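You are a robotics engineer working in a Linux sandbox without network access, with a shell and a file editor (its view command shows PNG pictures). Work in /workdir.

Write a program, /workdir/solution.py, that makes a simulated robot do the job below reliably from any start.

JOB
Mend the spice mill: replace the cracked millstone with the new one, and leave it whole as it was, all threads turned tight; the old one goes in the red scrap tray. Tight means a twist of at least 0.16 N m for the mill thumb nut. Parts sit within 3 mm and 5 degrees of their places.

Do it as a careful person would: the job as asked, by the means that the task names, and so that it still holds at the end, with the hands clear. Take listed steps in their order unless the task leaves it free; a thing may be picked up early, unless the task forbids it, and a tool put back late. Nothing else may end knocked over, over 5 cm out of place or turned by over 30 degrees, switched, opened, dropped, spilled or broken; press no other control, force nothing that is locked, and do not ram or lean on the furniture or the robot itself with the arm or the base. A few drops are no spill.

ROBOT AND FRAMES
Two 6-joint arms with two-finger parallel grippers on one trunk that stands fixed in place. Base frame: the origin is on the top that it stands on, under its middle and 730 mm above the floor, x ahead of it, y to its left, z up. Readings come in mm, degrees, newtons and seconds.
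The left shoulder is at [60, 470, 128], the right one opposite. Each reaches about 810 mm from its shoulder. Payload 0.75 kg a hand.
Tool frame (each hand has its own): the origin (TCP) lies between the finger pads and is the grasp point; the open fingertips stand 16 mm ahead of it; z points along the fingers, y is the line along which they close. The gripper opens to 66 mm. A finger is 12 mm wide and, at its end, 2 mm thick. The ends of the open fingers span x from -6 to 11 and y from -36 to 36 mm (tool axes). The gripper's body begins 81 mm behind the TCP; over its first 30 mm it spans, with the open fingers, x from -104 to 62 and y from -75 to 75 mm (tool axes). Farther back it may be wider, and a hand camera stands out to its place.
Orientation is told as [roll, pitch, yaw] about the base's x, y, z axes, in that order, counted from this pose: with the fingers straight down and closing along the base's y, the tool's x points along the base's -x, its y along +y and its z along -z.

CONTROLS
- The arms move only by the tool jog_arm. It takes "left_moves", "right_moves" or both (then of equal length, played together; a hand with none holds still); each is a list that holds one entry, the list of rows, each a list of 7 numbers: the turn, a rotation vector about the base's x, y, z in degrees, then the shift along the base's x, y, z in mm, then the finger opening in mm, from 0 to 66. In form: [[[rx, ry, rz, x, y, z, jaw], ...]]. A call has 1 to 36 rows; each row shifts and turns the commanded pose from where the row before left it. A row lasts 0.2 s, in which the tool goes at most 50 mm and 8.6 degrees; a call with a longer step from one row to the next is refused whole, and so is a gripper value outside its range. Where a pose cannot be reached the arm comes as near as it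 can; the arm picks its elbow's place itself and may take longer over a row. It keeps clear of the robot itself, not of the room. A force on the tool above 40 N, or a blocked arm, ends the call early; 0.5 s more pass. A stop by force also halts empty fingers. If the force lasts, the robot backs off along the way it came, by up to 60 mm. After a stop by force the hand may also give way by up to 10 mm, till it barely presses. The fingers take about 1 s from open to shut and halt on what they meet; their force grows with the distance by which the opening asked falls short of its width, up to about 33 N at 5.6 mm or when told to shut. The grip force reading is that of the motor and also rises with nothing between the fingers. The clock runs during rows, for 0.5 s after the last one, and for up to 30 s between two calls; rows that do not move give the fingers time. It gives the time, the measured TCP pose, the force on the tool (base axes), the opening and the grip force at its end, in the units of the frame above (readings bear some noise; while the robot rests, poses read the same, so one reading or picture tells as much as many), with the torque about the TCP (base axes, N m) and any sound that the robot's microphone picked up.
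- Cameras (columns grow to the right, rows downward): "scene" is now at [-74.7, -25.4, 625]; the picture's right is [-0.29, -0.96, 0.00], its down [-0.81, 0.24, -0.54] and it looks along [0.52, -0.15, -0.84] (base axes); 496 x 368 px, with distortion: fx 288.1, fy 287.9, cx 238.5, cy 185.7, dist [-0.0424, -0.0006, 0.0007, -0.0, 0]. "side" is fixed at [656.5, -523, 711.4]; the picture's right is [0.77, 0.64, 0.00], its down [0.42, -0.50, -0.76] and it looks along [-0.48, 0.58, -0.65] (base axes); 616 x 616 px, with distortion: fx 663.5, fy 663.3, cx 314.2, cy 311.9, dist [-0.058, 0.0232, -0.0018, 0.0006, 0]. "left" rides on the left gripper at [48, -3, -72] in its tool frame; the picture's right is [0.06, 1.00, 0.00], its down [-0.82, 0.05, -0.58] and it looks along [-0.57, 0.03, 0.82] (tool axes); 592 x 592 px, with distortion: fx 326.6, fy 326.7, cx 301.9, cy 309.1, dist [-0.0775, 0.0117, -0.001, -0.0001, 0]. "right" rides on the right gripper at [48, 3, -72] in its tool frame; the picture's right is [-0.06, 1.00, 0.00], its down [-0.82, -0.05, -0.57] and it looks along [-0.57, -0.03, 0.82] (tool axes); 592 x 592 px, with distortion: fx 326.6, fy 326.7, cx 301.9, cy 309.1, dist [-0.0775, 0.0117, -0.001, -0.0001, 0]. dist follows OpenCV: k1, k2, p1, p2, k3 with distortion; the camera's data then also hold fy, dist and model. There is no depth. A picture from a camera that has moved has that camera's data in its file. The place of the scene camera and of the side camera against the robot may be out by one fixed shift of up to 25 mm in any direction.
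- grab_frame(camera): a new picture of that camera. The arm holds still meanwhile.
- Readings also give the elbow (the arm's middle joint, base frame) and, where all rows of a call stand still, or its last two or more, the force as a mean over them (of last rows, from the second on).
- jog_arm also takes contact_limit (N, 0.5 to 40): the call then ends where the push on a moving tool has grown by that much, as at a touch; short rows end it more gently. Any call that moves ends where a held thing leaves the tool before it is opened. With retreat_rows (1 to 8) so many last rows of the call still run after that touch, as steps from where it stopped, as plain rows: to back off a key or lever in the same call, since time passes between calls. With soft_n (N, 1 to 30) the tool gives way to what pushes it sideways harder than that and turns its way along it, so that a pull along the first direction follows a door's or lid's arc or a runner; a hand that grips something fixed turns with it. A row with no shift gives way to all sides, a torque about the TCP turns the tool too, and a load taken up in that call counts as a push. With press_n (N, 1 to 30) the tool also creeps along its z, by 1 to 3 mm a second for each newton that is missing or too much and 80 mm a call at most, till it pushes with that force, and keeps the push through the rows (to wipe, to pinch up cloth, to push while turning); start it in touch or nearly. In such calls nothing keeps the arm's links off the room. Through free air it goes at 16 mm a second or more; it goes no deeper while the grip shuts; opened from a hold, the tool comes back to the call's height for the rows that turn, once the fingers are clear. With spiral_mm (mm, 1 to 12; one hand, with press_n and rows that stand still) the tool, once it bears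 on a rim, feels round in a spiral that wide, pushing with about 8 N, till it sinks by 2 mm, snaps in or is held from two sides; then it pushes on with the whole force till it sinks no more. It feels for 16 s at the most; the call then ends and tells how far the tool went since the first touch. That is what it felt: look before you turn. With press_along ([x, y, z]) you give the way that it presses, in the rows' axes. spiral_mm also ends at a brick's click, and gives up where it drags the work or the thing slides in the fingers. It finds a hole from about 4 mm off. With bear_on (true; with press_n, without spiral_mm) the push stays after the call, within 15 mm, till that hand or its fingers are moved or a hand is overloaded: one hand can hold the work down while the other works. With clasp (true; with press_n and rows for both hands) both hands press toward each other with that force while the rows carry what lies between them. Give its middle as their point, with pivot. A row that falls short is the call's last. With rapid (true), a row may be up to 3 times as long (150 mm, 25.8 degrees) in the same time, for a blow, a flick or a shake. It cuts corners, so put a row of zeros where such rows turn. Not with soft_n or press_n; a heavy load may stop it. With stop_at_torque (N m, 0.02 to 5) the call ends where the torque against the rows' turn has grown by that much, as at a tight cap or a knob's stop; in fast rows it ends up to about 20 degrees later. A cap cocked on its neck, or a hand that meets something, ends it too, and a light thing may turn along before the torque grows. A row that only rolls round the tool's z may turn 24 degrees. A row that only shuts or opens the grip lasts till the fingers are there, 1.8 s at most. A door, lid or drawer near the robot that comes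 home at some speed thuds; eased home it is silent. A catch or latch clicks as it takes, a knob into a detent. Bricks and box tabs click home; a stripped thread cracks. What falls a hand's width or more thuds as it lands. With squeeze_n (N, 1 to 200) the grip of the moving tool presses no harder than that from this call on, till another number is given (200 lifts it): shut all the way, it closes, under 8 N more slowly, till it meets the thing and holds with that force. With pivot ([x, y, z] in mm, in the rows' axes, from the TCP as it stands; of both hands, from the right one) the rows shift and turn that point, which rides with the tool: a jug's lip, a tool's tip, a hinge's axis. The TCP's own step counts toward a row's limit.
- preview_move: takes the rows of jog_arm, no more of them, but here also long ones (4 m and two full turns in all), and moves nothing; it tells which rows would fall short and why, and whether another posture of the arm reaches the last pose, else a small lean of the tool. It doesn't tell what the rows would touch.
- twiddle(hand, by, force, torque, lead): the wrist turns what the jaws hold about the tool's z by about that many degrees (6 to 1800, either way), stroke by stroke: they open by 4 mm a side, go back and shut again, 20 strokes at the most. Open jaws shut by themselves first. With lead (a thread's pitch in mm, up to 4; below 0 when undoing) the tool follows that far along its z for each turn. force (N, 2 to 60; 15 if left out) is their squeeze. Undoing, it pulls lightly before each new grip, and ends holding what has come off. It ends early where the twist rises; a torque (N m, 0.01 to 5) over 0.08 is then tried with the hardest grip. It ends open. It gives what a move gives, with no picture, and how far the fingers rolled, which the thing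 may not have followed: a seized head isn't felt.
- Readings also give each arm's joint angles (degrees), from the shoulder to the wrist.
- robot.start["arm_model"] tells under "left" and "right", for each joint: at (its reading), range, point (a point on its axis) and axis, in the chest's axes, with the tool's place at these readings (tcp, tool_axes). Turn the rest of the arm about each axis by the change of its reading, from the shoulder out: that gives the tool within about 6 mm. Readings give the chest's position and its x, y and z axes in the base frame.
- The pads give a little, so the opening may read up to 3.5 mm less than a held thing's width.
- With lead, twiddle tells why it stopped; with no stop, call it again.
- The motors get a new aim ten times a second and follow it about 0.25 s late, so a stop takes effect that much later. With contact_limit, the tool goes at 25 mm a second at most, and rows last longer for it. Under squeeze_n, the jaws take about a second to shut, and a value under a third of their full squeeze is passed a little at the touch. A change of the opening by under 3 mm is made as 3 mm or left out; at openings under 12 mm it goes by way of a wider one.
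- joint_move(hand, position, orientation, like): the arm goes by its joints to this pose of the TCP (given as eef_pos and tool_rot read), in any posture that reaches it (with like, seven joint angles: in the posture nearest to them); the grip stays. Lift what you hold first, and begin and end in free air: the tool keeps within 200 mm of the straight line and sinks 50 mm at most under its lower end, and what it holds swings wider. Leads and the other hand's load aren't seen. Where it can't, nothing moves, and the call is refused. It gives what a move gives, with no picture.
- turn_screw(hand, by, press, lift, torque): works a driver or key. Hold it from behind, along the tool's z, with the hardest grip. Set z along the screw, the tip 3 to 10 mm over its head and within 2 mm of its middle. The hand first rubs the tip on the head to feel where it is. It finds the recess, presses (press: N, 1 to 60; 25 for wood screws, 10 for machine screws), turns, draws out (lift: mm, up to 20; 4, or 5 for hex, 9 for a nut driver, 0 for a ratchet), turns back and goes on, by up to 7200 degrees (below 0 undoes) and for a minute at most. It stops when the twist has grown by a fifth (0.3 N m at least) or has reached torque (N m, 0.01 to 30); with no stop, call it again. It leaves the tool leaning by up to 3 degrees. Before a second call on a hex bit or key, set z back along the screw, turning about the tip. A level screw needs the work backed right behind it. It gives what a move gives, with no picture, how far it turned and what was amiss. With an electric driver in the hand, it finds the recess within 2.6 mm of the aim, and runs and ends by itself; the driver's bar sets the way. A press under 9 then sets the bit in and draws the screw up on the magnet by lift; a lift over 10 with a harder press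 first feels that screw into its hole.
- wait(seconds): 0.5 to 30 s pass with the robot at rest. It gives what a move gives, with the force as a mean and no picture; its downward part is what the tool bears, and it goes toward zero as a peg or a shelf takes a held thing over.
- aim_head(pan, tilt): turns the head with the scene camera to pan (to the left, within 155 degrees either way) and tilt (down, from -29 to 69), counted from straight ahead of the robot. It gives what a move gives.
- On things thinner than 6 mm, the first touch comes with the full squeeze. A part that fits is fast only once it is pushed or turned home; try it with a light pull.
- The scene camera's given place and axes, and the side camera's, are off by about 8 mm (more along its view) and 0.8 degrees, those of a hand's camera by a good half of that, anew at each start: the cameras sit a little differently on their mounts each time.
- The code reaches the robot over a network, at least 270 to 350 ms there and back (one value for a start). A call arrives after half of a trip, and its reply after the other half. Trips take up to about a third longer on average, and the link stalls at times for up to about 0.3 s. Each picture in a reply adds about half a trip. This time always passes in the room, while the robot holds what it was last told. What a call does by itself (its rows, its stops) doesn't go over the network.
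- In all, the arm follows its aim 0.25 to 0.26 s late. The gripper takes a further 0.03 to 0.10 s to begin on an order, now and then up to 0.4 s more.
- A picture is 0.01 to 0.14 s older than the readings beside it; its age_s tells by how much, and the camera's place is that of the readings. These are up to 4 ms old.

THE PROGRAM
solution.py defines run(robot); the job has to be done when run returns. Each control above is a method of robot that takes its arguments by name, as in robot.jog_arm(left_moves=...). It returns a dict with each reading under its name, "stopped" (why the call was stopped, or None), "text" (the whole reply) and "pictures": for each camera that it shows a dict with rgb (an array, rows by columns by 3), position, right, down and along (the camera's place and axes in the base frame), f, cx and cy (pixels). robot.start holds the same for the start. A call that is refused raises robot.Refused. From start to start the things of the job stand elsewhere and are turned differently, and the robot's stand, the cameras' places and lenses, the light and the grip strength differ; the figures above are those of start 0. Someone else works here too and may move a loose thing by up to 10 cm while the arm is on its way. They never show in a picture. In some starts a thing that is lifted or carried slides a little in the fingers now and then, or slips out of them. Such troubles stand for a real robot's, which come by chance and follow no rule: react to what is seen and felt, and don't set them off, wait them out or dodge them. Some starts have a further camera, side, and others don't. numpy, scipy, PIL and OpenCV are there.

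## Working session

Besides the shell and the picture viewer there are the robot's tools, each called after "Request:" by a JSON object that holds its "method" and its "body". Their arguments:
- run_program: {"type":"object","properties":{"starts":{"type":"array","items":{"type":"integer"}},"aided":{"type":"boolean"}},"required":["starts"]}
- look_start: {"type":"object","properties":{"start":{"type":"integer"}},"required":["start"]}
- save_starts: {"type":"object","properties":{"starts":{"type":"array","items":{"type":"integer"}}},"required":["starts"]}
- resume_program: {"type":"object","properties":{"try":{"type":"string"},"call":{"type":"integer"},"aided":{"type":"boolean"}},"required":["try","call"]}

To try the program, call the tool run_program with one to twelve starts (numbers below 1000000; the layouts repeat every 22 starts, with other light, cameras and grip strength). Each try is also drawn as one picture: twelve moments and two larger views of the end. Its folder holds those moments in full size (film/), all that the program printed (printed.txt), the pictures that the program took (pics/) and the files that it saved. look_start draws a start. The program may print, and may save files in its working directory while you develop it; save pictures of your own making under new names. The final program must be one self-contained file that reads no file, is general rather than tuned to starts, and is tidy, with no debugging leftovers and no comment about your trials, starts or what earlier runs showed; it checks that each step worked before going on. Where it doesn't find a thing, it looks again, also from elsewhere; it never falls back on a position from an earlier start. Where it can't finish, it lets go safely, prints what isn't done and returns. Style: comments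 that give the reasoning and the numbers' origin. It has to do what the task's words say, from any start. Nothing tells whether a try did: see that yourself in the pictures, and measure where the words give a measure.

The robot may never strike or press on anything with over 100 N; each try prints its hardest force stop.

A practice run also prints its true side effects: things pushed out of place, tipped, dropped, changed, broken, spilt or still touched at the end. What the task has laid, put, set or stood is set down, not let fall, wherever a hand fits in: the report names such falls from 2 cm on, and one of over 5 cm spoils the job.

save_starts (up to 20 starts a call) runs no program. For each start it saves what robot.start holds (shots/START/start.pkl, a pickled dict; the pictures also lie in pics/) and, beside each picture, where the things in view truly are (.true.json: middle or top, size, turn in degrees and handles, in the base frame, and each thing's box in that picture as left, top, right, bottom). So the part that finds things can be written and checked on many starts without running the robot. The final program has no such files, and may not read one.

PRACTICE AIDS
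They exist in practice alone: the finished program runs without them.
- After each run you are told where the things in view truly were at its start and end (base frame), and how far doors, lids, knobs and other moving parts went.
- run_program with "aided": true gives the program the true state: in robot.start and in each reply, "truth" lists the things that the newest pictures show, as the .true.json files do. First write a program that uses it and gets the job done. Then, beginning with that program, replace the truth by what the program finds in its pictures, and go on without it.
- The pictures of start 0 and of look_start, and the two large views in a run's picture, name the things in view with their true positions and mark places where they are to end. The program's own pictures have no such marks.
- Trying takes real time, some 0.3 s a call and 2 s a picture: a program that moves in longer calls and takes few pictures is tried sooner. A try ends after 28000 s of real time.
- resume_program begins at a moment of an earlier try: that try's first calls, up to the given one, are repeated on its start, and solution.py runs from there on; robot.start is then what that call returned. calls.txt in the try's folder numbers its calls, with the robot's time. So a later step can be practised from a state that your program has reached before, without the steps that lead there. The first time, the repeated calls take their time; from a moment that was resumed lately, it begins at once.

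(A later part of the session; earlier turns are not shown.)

View /workdir/tmp/scenes.png

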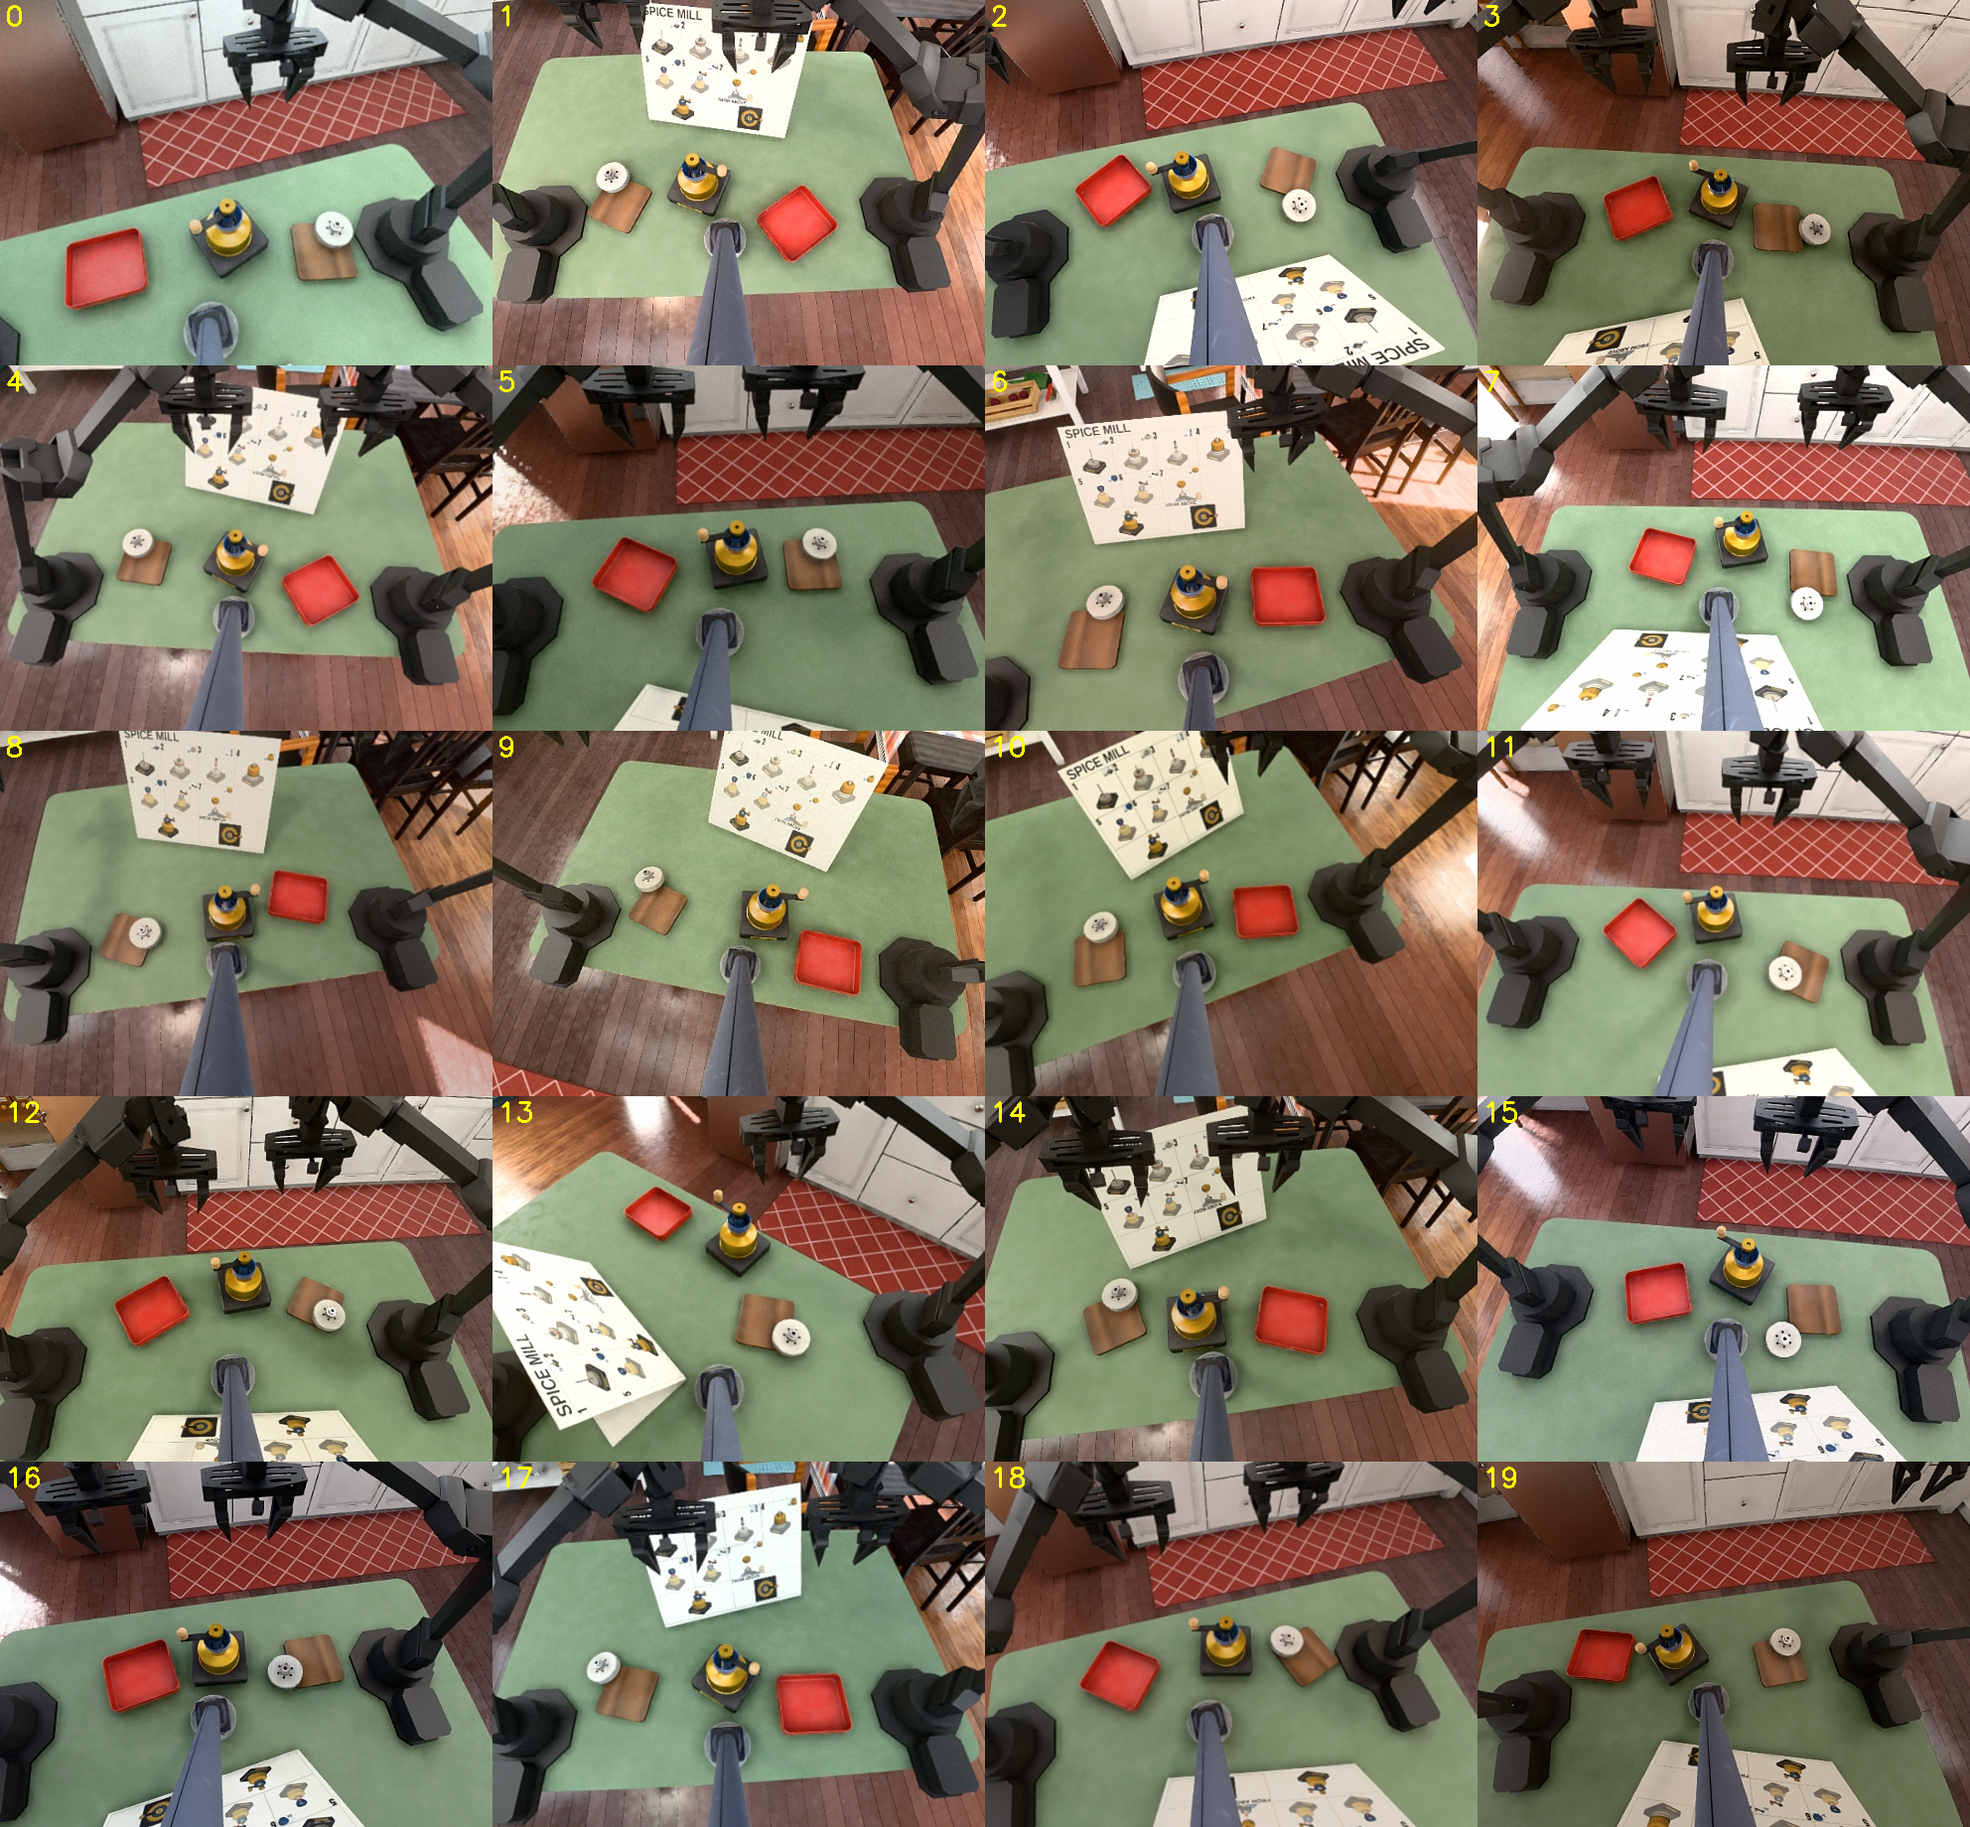

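View /workdir/tmp/sides.png

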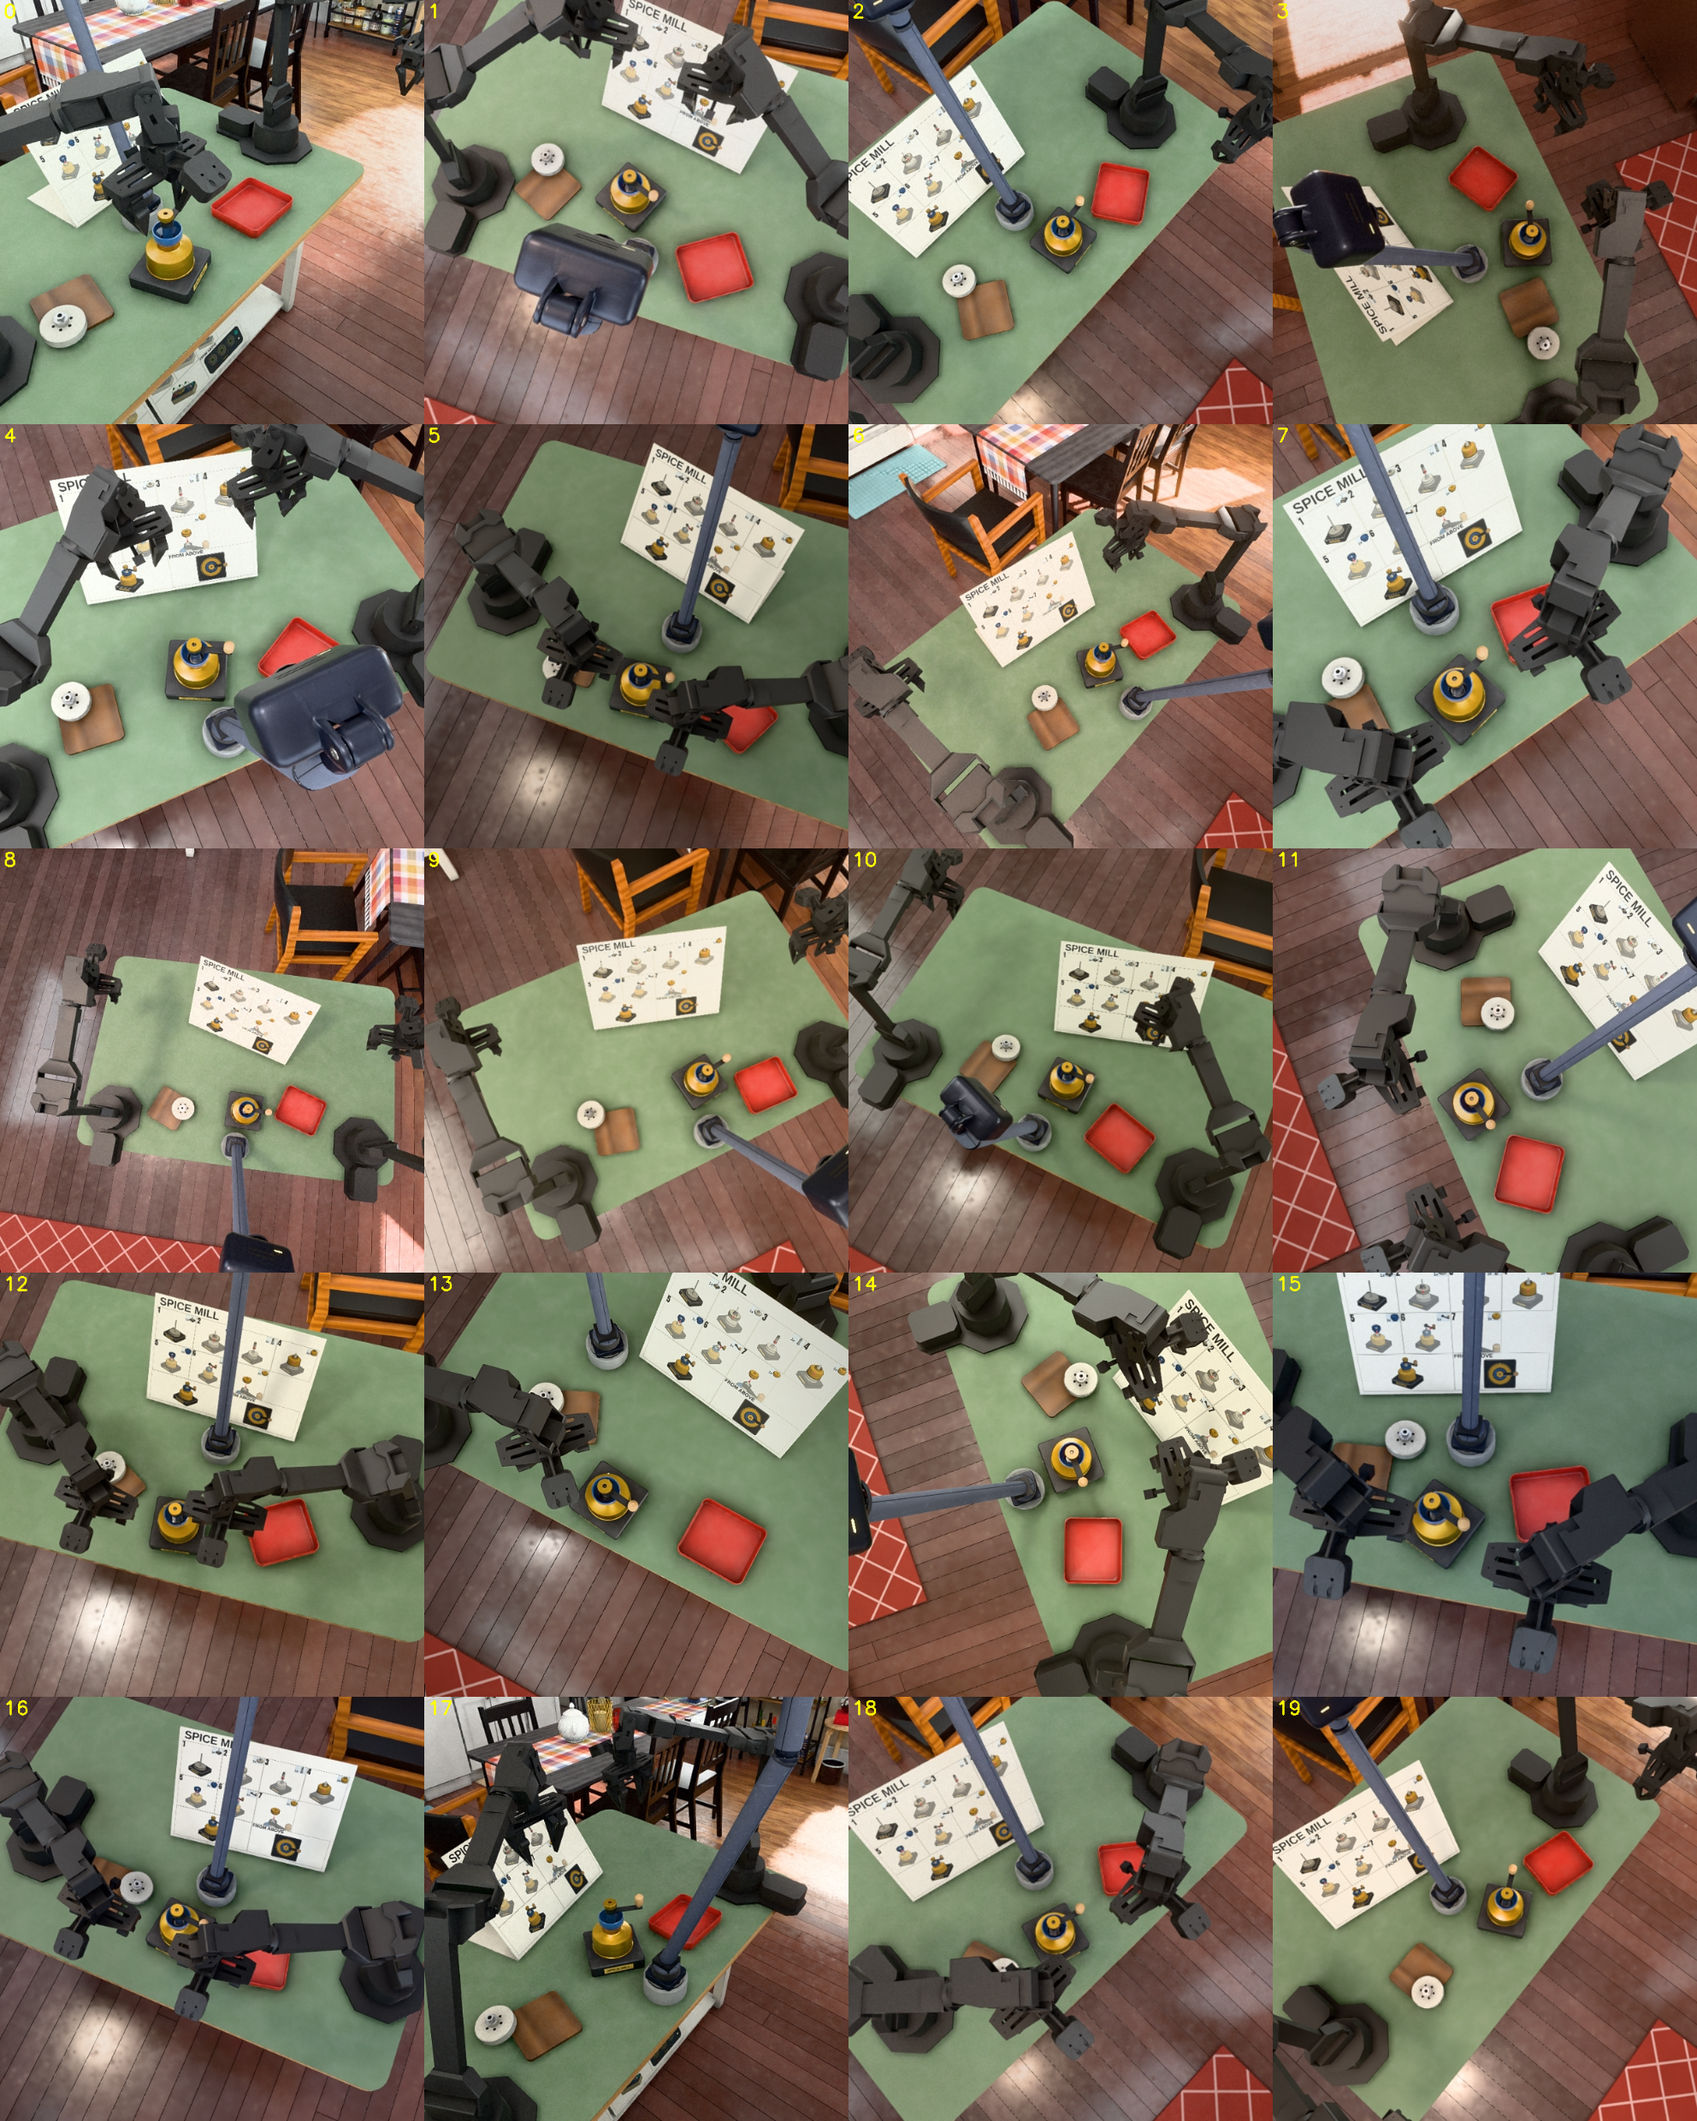

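```bash
cd /workdir; cat > tmp/base.py <<'E'
import numpy as np, cv2, pickle, time
from scipy.spatial.transform import Rotation as Rot
R0=np.diag([-1.,1,-1])
def rpy2R(r): return Rot.from_euler('xyz',r,degrees=True).as_matrix()@R0
def R2rpy(R): return Rot.from_matrix(R@R0).as_euler('xyz',degrees=True)
def rv(v): return Rot.from_rotvec(np.asarray(v,float),degrees=True).as_matrix()
def unrv(R): return Rot.from_matrix(R).as_rotvec(degrees=True)
class Log:
    def __init__(s,robot):
        s.r=robot; s.start=robot.start; s.last=robot.start; s.log=[('start',{},robot.start)]; s.Refused=robot.Refused; s.verbose=True
    def __getattr__(s,n):
        f=getattr(s.r,n)
        def g(**k):
            t=time.time()
            o=f(**k)
            s.log.append((n,k,o))
            if 'left_eef_pos' in o: s.last=o
            return o
        return g
    def save(s): pickle.dump(s.log,open('log.pkl','wb'))
class Arm:
    def __init__(s,r,side):
        s.r=r; s.side=side; s.jaw=r.last[side+'_width']
    @property
    def p(s): return np.array(s.r.last[s.side+'_eef_pos'],float)
    @property
    def R(s): return rpy2R(s.r.last[s.side+'_tool_rot'])
    def jog(s,rows,**k):
        return s.r.jog_arm(**{s.side+'_moves':[[list(map(float,x)) for x in rows]]},**k)
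    def by(s,d,w=(0,0,0),jaw=None,step=30,astep=7,still=0,**k):
        if jaw is not None: s.jaw=jaw
        d=np.array(d,float); w=np.array(w,float)
        n=max(1,int(np.ceil(max(np.linalg.norm(d)/step,np.linalg.norm(w)/astep))))
        rows=[[*(w/n),*(d/n),s.jaw]]*n+[[0,0,0,0,0,0,s.jaw]]*still
        while rows:
            o=s.jog(rows[:36],**k); rows=rows[36:]
            if o['stopped']: break
        return o
    def to(s,p,R=None,**k):
        w=unrv(R@s.R.T) if R is not None else (0,0,0)
        return s.by(np.array(p)-s.p,w,**k)
    def show(s,tag=''):
        o=s.r.last; a=s.side
        print(tag,a,'t',o['clock'],o[a+'_eef_pos'],o[a+'_tool_rot'],'F',o[a+'_wrist_force'],'T',o[a+'_wrist_torque'],'w',o[a+'_width'],o[a+'_grip_force'],'q',o[a+'_joint angles'],'STOP' if o['stopped'] else '',o['stopped'] or '')
def truth(o): return {t['name']:t for t in (o['truth'] if isinstance(o['truth'],list) else o['truth']['things'])}
E
cat > tmp/e1.py <<'E'
def run(robot):
    r=Log(robot)
    try:
        print(r.start.get('truth'))
        L=Arm(r,'left'); Rr=Arm(r,'right')
        o=Rr.by([0,0,60]); print(o['text']); print(list(o), list(o.get('pictures',{})))
        o=L.by([0,0,60]); 
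        o=r.grab_frame(camera='scene'); print(o['text'], list(o))
        Rr.to([250,-300,350],rpy2R([0,0,0])); Rr.show()
        for y in (-130,-10):
            Rr.to([270,y,280],rpy2R([0,-25,0])); Rr.show()
            r.grab_frame(camera='right')
        for y in (-10,-130):
            Rr.to([290,y,225],rpy2R([0,-25,0])); Rr.show()
            r.grab_frame(camera='right')
        Rr.to([270,-130,280],rpy2R([0,0,0])); Rr.show()
        # views of the mill
        m=np.array([171,-23,0.])
        for yaw,back,z in ((0,20,230),(45,20,230),(90,0,200),(90,80,200)):
            d=rv([0,0,yaw])@np.array([1,0,0.])
            Rr.to(m-d*back+[0,0,z],rpy2R([0,0,yaw])); Rr.show()
            o=r.grab_frame(camera='right')
        print(o['text'])
        L.to([200,250,200],rpy2R([0,0,-60])); L.show()
        r.grab_frame(camera='left')
        L.to([190,230,110],rpy2R([0,0,-60])); L.show()
        r.grab_frame(camera='left')
        L.to([190,260,70],rpy2R([0,0,-60])); L.show()
        r.grab_frame(camera='left')
    finally:
        r.save()
E
cat tmp/base.py tmp/e1.py > solution.py
```

```text
(no output)
```

Request:
{"method": "run_program", "body": {"starts": [10], "aided": true}}

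```text
start 10: the program ran to its end; ended at 33 s after 27 calls; force stops 0; side effects: none; picture: runs/003_start10/film.png
truly, at the start (base frame, mm): spice mill base middle [171.0, -23.0, 82.0], turned -91.0 degrees; new millstone middle [201.0, 196.0, 28.0], turned -94.0 degrees; drive sleeve middle [171.0, -23.0, 118.0], turned -91.0 degrees; mill hood middle [171.0, -23.0, 68.0], turned -91.0 degrees; mill hopper middle [171.0, -23.0, 110.0], turned -91.0 degrees; mill crank middle [170.0, -56.0, 157.0], turned -91.0 degrees; mill thumb nut middle [171.0, -23.0, 161.0], turned -91.0 degrees; cracked millstone middle [171.0, -23.0, 73.0], turned -91.0 degrees; scrap top [92.0, -226.0, 4.0], turned -106.0 degrees; leaflet middle [472.0, -80.0, 133.0], turned -73.0 degrees; red scrap tray middle [92.0, -226.0, 15.0], turned -106.0 degrees
truly, at the end (base frame, mm): spice mill base middle [171.0, -23.0, 82.0], turned -91.0 degrees; new millstone middle [201.0, 196.0, 28.0], turned -94.0 degrees; drive sleeve middle [171.0, -23.0, 118.0], turned -91.0 degrees; mill hood middle [171.0, -23.0, 68.0], turned -91.0 degrees; mill hopper middle [171.0, -23.0, 110.0], turned -91.0 degrees; mill crank middle [170.0, -56.0, 157.0], turned -91.0 degrees; mill thumb nut middle [171.0, -23.0, 161.0], turned -91.0 degrees; cracked millstone middle [171.0, -23.0, 73.0], turned -91.0 degrees; scrap top [92.0, -226.0, 4.0], turned -106.0 degrees; millstone board middle [123.0, 220.0, 5.0], turned -100.0 degrees; red scrap tray middle [92.0, -226.0, 15.0], turned -106.0 degrees; leaflet middle [472.0, -80.0, 133.0], turned -73.0 degrees
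8]
['stopped', 'text', 'clock', 'left_eef_pos', 'left_tool_rot', 'left_wrist_force', 'left_wrist_torque', 'left_width', 'left_grip_force', 'left_joint angles', 'left_elbow', 'right_eef_pos', 'right_tool_rot', 'right_wrist_force', 'right_wrist_torque', 'right_width', 'right_grip_force', 'right_joint angles', 'right_elbow', "right joints allow a turn about the tool's z of", 'chest position', 'chest axes', 'head pan, tilt', 'truth', 'pictures'] []
taken ['stopped', 'text', 'taken', 'truth', 'pictures']
 right t 4.5 [254.0, -296.9, 351.0] [-0.4, 0.3, -0.2] F [2.3, 0.7, 2.6] T [-0.05, 0.06, 0.01] w 66.0 0.0 q [41.8, -13.9, 0.0, 80.9, -0.1, 113.5, 42.0]  
 right t 6.7 [263.8, -136.7, 278.0] [-0.2, -24.7, 0.8] F [-0.9, -2.2, -0.8] T [-0.08, 0.07, -0.06] w 66.0 0.0 q [70.1, -0.8, 0.0, 84.9, -23.0, 87.1, 68.7]  
 right t 9.0 [272.0, -6.4, 279.6] [-0.2, -25.2, 0.2] F [-1.4, -5.5, -3.5] T [0.04, 0.0, 0.06] w 66.0 0.1 q [74.7, 29.1, 0.0, 41.6, -24.7, 101.2, 67.9]  
 right t 10.7 [290.8, -6.3, 215.6] [-1.3, -25.2, 0.3] F [2.2, 6.0, 1.3] T [-0.08, 0.03, -0.02] w 66.0 0.0 q [72.7, 27.5, 0.0, 56.9, -24.3, 89.0, 71.6]  
 right t 13.1 [288.5, -131.3, 232.4] [0.8, -24.7, -0.7] F [1.2, 2.7, 0.7] T [-0.08, -0.01, -0.01] w 66.0 0.1 q [66.7, 1.5, 0.0, 90.9, -22.9, 77.9, 70.1]  
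 right t 15.2 [270.8, -132.4, 283.4] [0.9, -0.8, -0.5] F [-1.5, -4.0, -1.6] T [0.07, -0.07, -0.05] w 66.0 0.1 q [58.1, 8.2, 0.0, 69.0, -0.2, 101.7, 58.5]  
 right t 17.4 [150.9, -24.5, 229.0] [-0.7, 0.3, 0.3] F [-1.0, -4.1, -2.5] T [-0.04, -0.01, 0.03] w 66.0 0.1 q [78.4, 20.2, 0.0, 62.1, 0.2, 98.4, 78.1]  
 right t 20.1 [157.5, -32.9, 222.6] [0.1, 1.5, 44.8] F [2.6, 5.7, 1.9] T [-0.08, -0.03, 0.0] w 66.0 0.1 q [77.0, 18.9, 0.0, 65.4, 0.9, 96.9, 32.3]  
 right t 22.8 [170.1, -25.7, 212.1] [1.3, -1.3, 89.8] F [-0.4, -0.4, 0.6] T [-0.08, 0.01, 0.0] w 66.0 0.1 q [75.4, 19.3, 0.0, 66.9, 1.5, 92.9, -14.4]  
 right t 24.8 [170.7, -101.5, 193.7] [0.7, 0.9, 90.3] F [1.2, 3.7, 1.0] T [-0.06, 0.05, 0.01] w 66.0 0.0 q [73.1, 5.9, 0.0, 89.2, 0.4, 86.0, -17.3]  
taken
 left t 28.6 [198.7, 251.8, 206.2] [-0.2, -0.3, -59.6] F [-0.4, 0.6, 1.2] T [0.07, -0.02, -0.02] w 66.0 0.1 q [57.4, -19.0, 0.0, 113.8, 0.2, 84.9, -2.3]  
 left t 30.7 [188.6, 229.1, 109.3] [0.0, 0.1, -60.5] F [0.3, -0.5, 1.3] T [0.07, 0.06, -0.03] w 66.0 0.2 q [61.9, -11.1, 0.0, 125.7, 0.1, 65.5, 1.3]  
 left t 32.5 [187.6, 259.3, 66.4] [0.1, 0.9, -59.9] F [0.9, -3.4, -0.6] T [0.05, 0.06, 0.02] w 66.0 0.1 q [58.9, -11.1, 0.0, 135.1, -0.2, 57.0, -1.0]
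```

```bash
cd /workdir; ls runs/003_start10 runs/003_start10/pics; cat runs/003_start10/calls.txt | head -8; head -c 3500 runs/003_start10/printed.txt | tail -c 2000; python3 - <<'E'
import pickle
L=pickle.load(open('runs/003_start10/log.pkl','rb'))
print(L[1][2]['text'])
print(L[-1][2]['truth'])
print(L[-2][2]['truth'])
E
```

```text
runs/003_start10:
calls.txt
film
film.png
log.pkl
pics
printed.txt
solution.py

runs/003_start10/pics:
000_left.json
000_left.png
000_right.json
000_right.png
000_scene.json
000_scene.png
000_side.json
000_side.png
003_scene.json
003_scene.png
006_right.json
006_right.png
009_right.json
009_right.png
011_right.json
011_right.png
013_right.json
013_right.png
017_right.json
017_right.png
019_right.json
019_right.png
022_right.json
022_right.png
024_right.json
024_right.png
027_left.json
027_left.png
029_left.json
029_left.png
031_left.json
031_left.png
1 1.1 s jog_arm
2 2.3 s jog_arm
3 2.7 s grab_frame
4 4.5 s jog_arm
5 6.7 s jog_arm
6 7.0 s grab_frame
7 9.0 s jog_arm
8 9.3 s grab_frame
clock: 1.1
left_eef_pos: [397.2, 469.6, 291.4]
left_tool_rot: [0.1, 0.8, -0.1]
left_wrist_force: [0.9, -0.5, 0.3]
left_wrist_torque: [-0.01, 0.07, -0.01]
left_width: 66.0
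left_grip_force: 0.1
left_joint angles: [0.1, -2.5, 0.0, 80.9, -0.1, 102.5, -0.1]
left_elbow: [106.0, 470.0, 430.1]
right_eef_pos: [281.5, -213.6, 355.5]
right_tool_rot: [-0.4, 0.2, 0.2]
right_wrist_force: [-1.3, -1.9, -2.0]
right_wrist_torque: [0.09, -0.02, -0.01]
right_width: 66.0
right_grip_force: 0.0
right_joint angles: [49.2, 2.0, 0.0, 62.5, -0.1, 116.0, 48.9]
right_elbow: [105.9, -417.0, 426.1]
right joints allow a turn about the tool's z of: [120.0, -220.0]
chest position: [0.0, 0.0, 127.9]
chest axes: [[1.0, 0.0, 0.0], [0.0, 1.0, 0.0], [0.0, 0.0, 1.0]]
head pan, tilt: [-20.3, 68.8]
['stopped', 'text', 'clock', 'left_eef_pos', 'left_tool_rot', 'left_wrist_force', 'left_wrist_torque', 'left_width', 'left_grip_force', 'left_joint angles', 'left_elbow', 'right_eef_pos', 'right_tool_rot', 'right_wrist_force', 'right_wrist_torque', 'right_width', 'right_grip_force', 'right_joint angles', 'right_elbow', "right joints allow a turn about the tool's z of", 'chest position', 'chest axes', 'head pan, tilt', 'truth', 'pictures'] []
taken ['stopped', 'text', 'taken', 'truth', 'pictures']
 right t 4.5 [254.0, -296.9, 351.0] [-0.4, 0.3, -0.2] F [2.3, 0.7, 2.6] T [-0.05, 0.06, 0.01] w 66.0 0.0 q [41.8, -13.9, 0.0, 80.9, -0.1, 113.5, 42.0]  
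 right t 6.7 [263.8, -136.7, 278.0] [-0.2, -24.7, 0.8] F [-0.9, -2.2, -0.8] T [-0.08, 0.07, -0.06] w 66.0 0.0 q [70.1, -0.8, 0.0, 84.9, -23.0, 87.1, 68.7]  
 right t 9.0 [272.0, -6.4, 279.6] [-0.2, -25.2, 0.2] F [-1.4, -5.5, -3.5] T [0.04, 0.0, 0.06] w 66.0 0.1 q [74.7, 29.1, 0.0, 41.6, -24.7, 101.2, 67.9]  
 right t 10.7 [290.8, -6.3, 215.6] [-1.3, -25.2, 0.3] F [2.2, 6.0, 1.3] T [-0.08, 0.03, -0.02] w 66.0 0.0 q [72.7, 27.5, 0.0, 56.9, -24.3, 89.0, 71.6]  
 right t 13.1 [288.5, -131.3, 232.4] [0.8, -24.7, -0.7] F [1.2, 2.7, 0.7] T [-0.08, -0.01, -0.01] w 66.0 0.1 q [66clock: 1.1
left_eef_pos: [397.2, 469.6, 291.4]
left_tool_rot: [0.1, 0.8, -0.1]
left_wrist_force: [0.9, -0.5, 0.3]
left_wrist_torque: [-0.01, 0.07, -0.01]
left_width: 66.0
left_grip_force: 0.1
left_joint angles: [0.1, -2.5, 0.0, 80.9, -0.1, 102.5, -0.1]
left_elbow: [106.0, 470.0, 430.1]
right_eef_pos: [281.5, -213.6, 355.5]
right_tool_rot: [-0.4, 0.2, 0.2]
right_wrist_force: [-1.3, -1.9, -2.0]
right_wrist_torque: [0.09, -0.02, -0.01]
right_width: 66.0
right_grip_force: 0.0
right_joint angles: [49.2, 2.0, 0.0, 62.5, -0.1, 116.0, 48.9]
right_elbow: [105.9, -417.0, 426.1]
right joints allow a turn about the tool's z of: [120.0, -220.0]
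chest position: [0.0, 0.0, 127.9]
chest axes: [[1.0, 0.0, 0.0], [0.0, 1.0, 0.0], [0.0, 0.0, 1.0]]
head pan, tilt: [-20.3, 68.8]
[{'name': 'spice mill base', 'centre': [171.0, -23.0, 82.0], 'size': [132.0, 132.0, 163.0], 'yaw': -91.0, 'tilt': 0, 'foot_top_z': [0.0, 163.0]}, {'name': 'new millstone', 'centre': [201.0, 196.0, 28.0], 'size': [84.0, 84.0, 41.0], 'yaw': -94.0, 'tilt': 11, 'foot_top_z': [-1.0, 57.0]}, {'name': 'drive sleeve', 'centre': [171.0, -23.0, 118.0], 'size': [22.0, 25.0, 66.0], 'yaw': -91.0, 'tilt': 1, 'foot_top_z': [85.0, 151.0]}, {'name': 'mill hood', 'centre': [171.0, -23.0, 68.0], 'size': [99.0, 99.0, 68.0], 'yaw': -91.0, 'tilt': 0, 'foot_top_z': [34.0, 102.0]}, {'name': 'mill hopper', 'centre': [171.0, -23.0, 110.0], 'size': [58.0, 58.0, 36.0], 'yaw': -91.0, 'tilt': 0, 'foot_top_z': [92.0, 128.0]}, {'name': 'mill crank', 'centre': [170.0, -56.0, 157.0], 'size': [88.0, 27.0, 37.0], 'yaw': -91.0, 'tilt': 3, 'foot_top_z': [137.0, 178.0]}, {'name': 'mill thumb nut', 'centre': [171.0, -23.0, 161.0], 'size': [30.0, 30.0, 15.0], 'yaw': -91.0, 'tilt': 0, 'foot_top_z': [153.0, 168.0]}, {'name': 'cracked millstone', 'centre': [171.0, -23.0, 73.0], 'size': [84.0, 84.0, 41.0], 'yaw': -91.0, 'tilt': 0, 'foot_top_z': [52.0, 93.0]}, {'name': 'scrap', 'top': [92.0, -226.0, 4.0], 'size': [154.0, 134.0], 'yaw': -106.0}, {'name': 'millstone board', 'centre': [123.0, 220.0, 5.0], 'size': [130.0, 130.0, 10.0], 'yaw': -100.0, 'tilt': 0, 'foot_top_z': [0.0, 10.0]}, {'name': 'red scrap tray', 'centre': [92.0, -226.0, 15.0], 'size': [160.0, 140.0, 30.0], 'yaw': -106.0, 'tilt': 0, 'foot_top_z': [0.0, 30.0]}, {'name': 'leaflet', 'centre': [472.0, -80.0, 133.0], 'size': [420.0, 193.0, 265.0], 'yaw': -73.0, 'tilt': 0, 'foot_top_z': [0.0, 265.0]}]
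[{'name': 'spice mill base', 'centre': [171.0, -23.0, 82.0], 'size': [132.0, 132.0, 163.0], 'yaw': -91.0, 'tilt': 0, 'foot_top_z': [0.0, 163.0]}, {'name': 'new millstone', 'centre': [201.0, 196.0, 28.0], 'size': [84.0, 84.0, 41.0], 'yaw': -94.0, 'tilt': 11, 'foot_top_z': [-1.0, 57.0]}, {'name': 'drive sleeve', 'centre': [171.0, -23.0, 118.0], 'size': [22.0, 25.0, 66.0], 'yaw': -91.0, 'tilt': 1, 'foot_top_z': [85.0, 151.0]}, {'name': 'mill hood', 'centre': [171.0, -23.0, 68.0], 'size': [99.0, 99.0, 68.0], 'yaw': -91.0, 'tilt': 0, 'foot_top_z': [34.0, 102.0]}, {'name': 'mill hopper', 'centre': [171.0, -23.0, 110.0], 'size': [58.0, 58.0, 36.0], 'yaw': -91.0, 'tilt': 0, 'foot_top_z': [92.0, 128.0]}, {'name': 'mill crank', 'centre': [170.0, -56.0, 157.0], 'size': [88.0, 27.0, 37.0], 'yaw': -91.0, 'tilt': 3, 'foot_top_z': [137.0, 178.0]}, {'name': 'mill thumb nut', 'centre': [171.0, -23.0, 161.0], 'size': [30.0, 30.0, 15.0], 'yaw': -91.0, 'tilt': 0, 'foot_top_z': [153.0, 168.0]}, {'name': 'cracked millstone', 'centre': [171.0, -23.0, 73.0], 'size': [84.0, 84.0, 41.0], 'yaw': -91.0, 'tilt': 0, 'foot_top_z': [52.0, 93.0]}, {'name': 'scrap', 'top': [92.0, -226.0, 4.0], 'size': [154.0, 134.0], 'yaw': -106.0}, {'name': 'millstone board', 'centre': [123.0, 220.0, 5.0], 'size': [130.0, 130.0, 10.0], 'yaw': -100.0, 'tilt': 0, 'foot_top_z': [0.0, 10.0]}, {'name': 'red scrap tray', 'centre': [92.0, -226.0, 15.0], 'size': [160.0, 140.0, 30.0], 'yaw': -106.0, 'tilt': 0, 'foot_top_z': [0.0, 30.0]}, {'name': 'leaflet', 'centre': [472.0, -80.0, 133.0], 'size': [420.0, 193.0, 265.0], 'yaw': -73.0, 'tilt': 0, 'foot_top_z': [0.0, 265.0]}]
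```

```bash
cd /workdir; cat > tmp/mont.py <<'E'
import sys, numpy as np, cv2
from PIL import Image
def mont(files,out,cols=3,size=592,rot=False,crop=None):
    ims=[]
    for f in files:
        im=np.array(Image.open(f).convert('RGB')) if isinstance(f,str) else f
        if crop: im=im[crop[1]:crop[3],crop[0]:crop[2]]
        if rot: im=im[::-1,::-1]
        h,w=im.shape[:2]
        im=cv2.resize(np.ascontiguousarray(im),(size,int(size*h/w)),interpolation=cv2.INTER_CUBIC if size>w else cv2.INTER_AREA)
        if isinstance(f,str): cv2.putText(im,f.split('/')[-1][:-4],(4,16),0,0.5,(255,255,0),1)
        ims.append(im)
    H=max(i.shape[0] for i in ims)
    ims=[np.vstack([i,np.zeros((H-i.shape[0],size,3),np.uint8)]) for i in ims]
    while len(ims)%cols: ims.append(ims[0]*0)
    Image.fromarray(np.vstack([np.hstack(ims[i:i+cols]) for i in range(0,len(ims),cols)])).save(out)
if __name__=='__main__':
    import argparse
    a=argparse.ArgumentParser(); a.add_argument('f',nargs='+'); a.add_argument('-o',default='tmp/m.png'); a.add_argument('-c',type=int,default=3); a.add_argument('-s',type=int,default=592); a.add_argument('-r',action='store_true'); a.add_argument('--crop',type=int,nargs=4)
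    x=a.parse_args(); mont(x.f,x.o,x.c,x.s,x.r,x.crop)
E
P=runs/003_start10/pics; python3 tmp/mont.py $P/006_right.png $P/009_right.png $P/011_right.png $P/013_right.png -c 2 -s 800 -r -o tmp/m1.png;  python3 tmp/mont.py $P/017_right.png $P/022_right.png $P/024_right.png $P/027_left.png $P/029_left.png $P/031_left.png -c 3 -r -o tmp/m2.png
```

```text
(no output)
```

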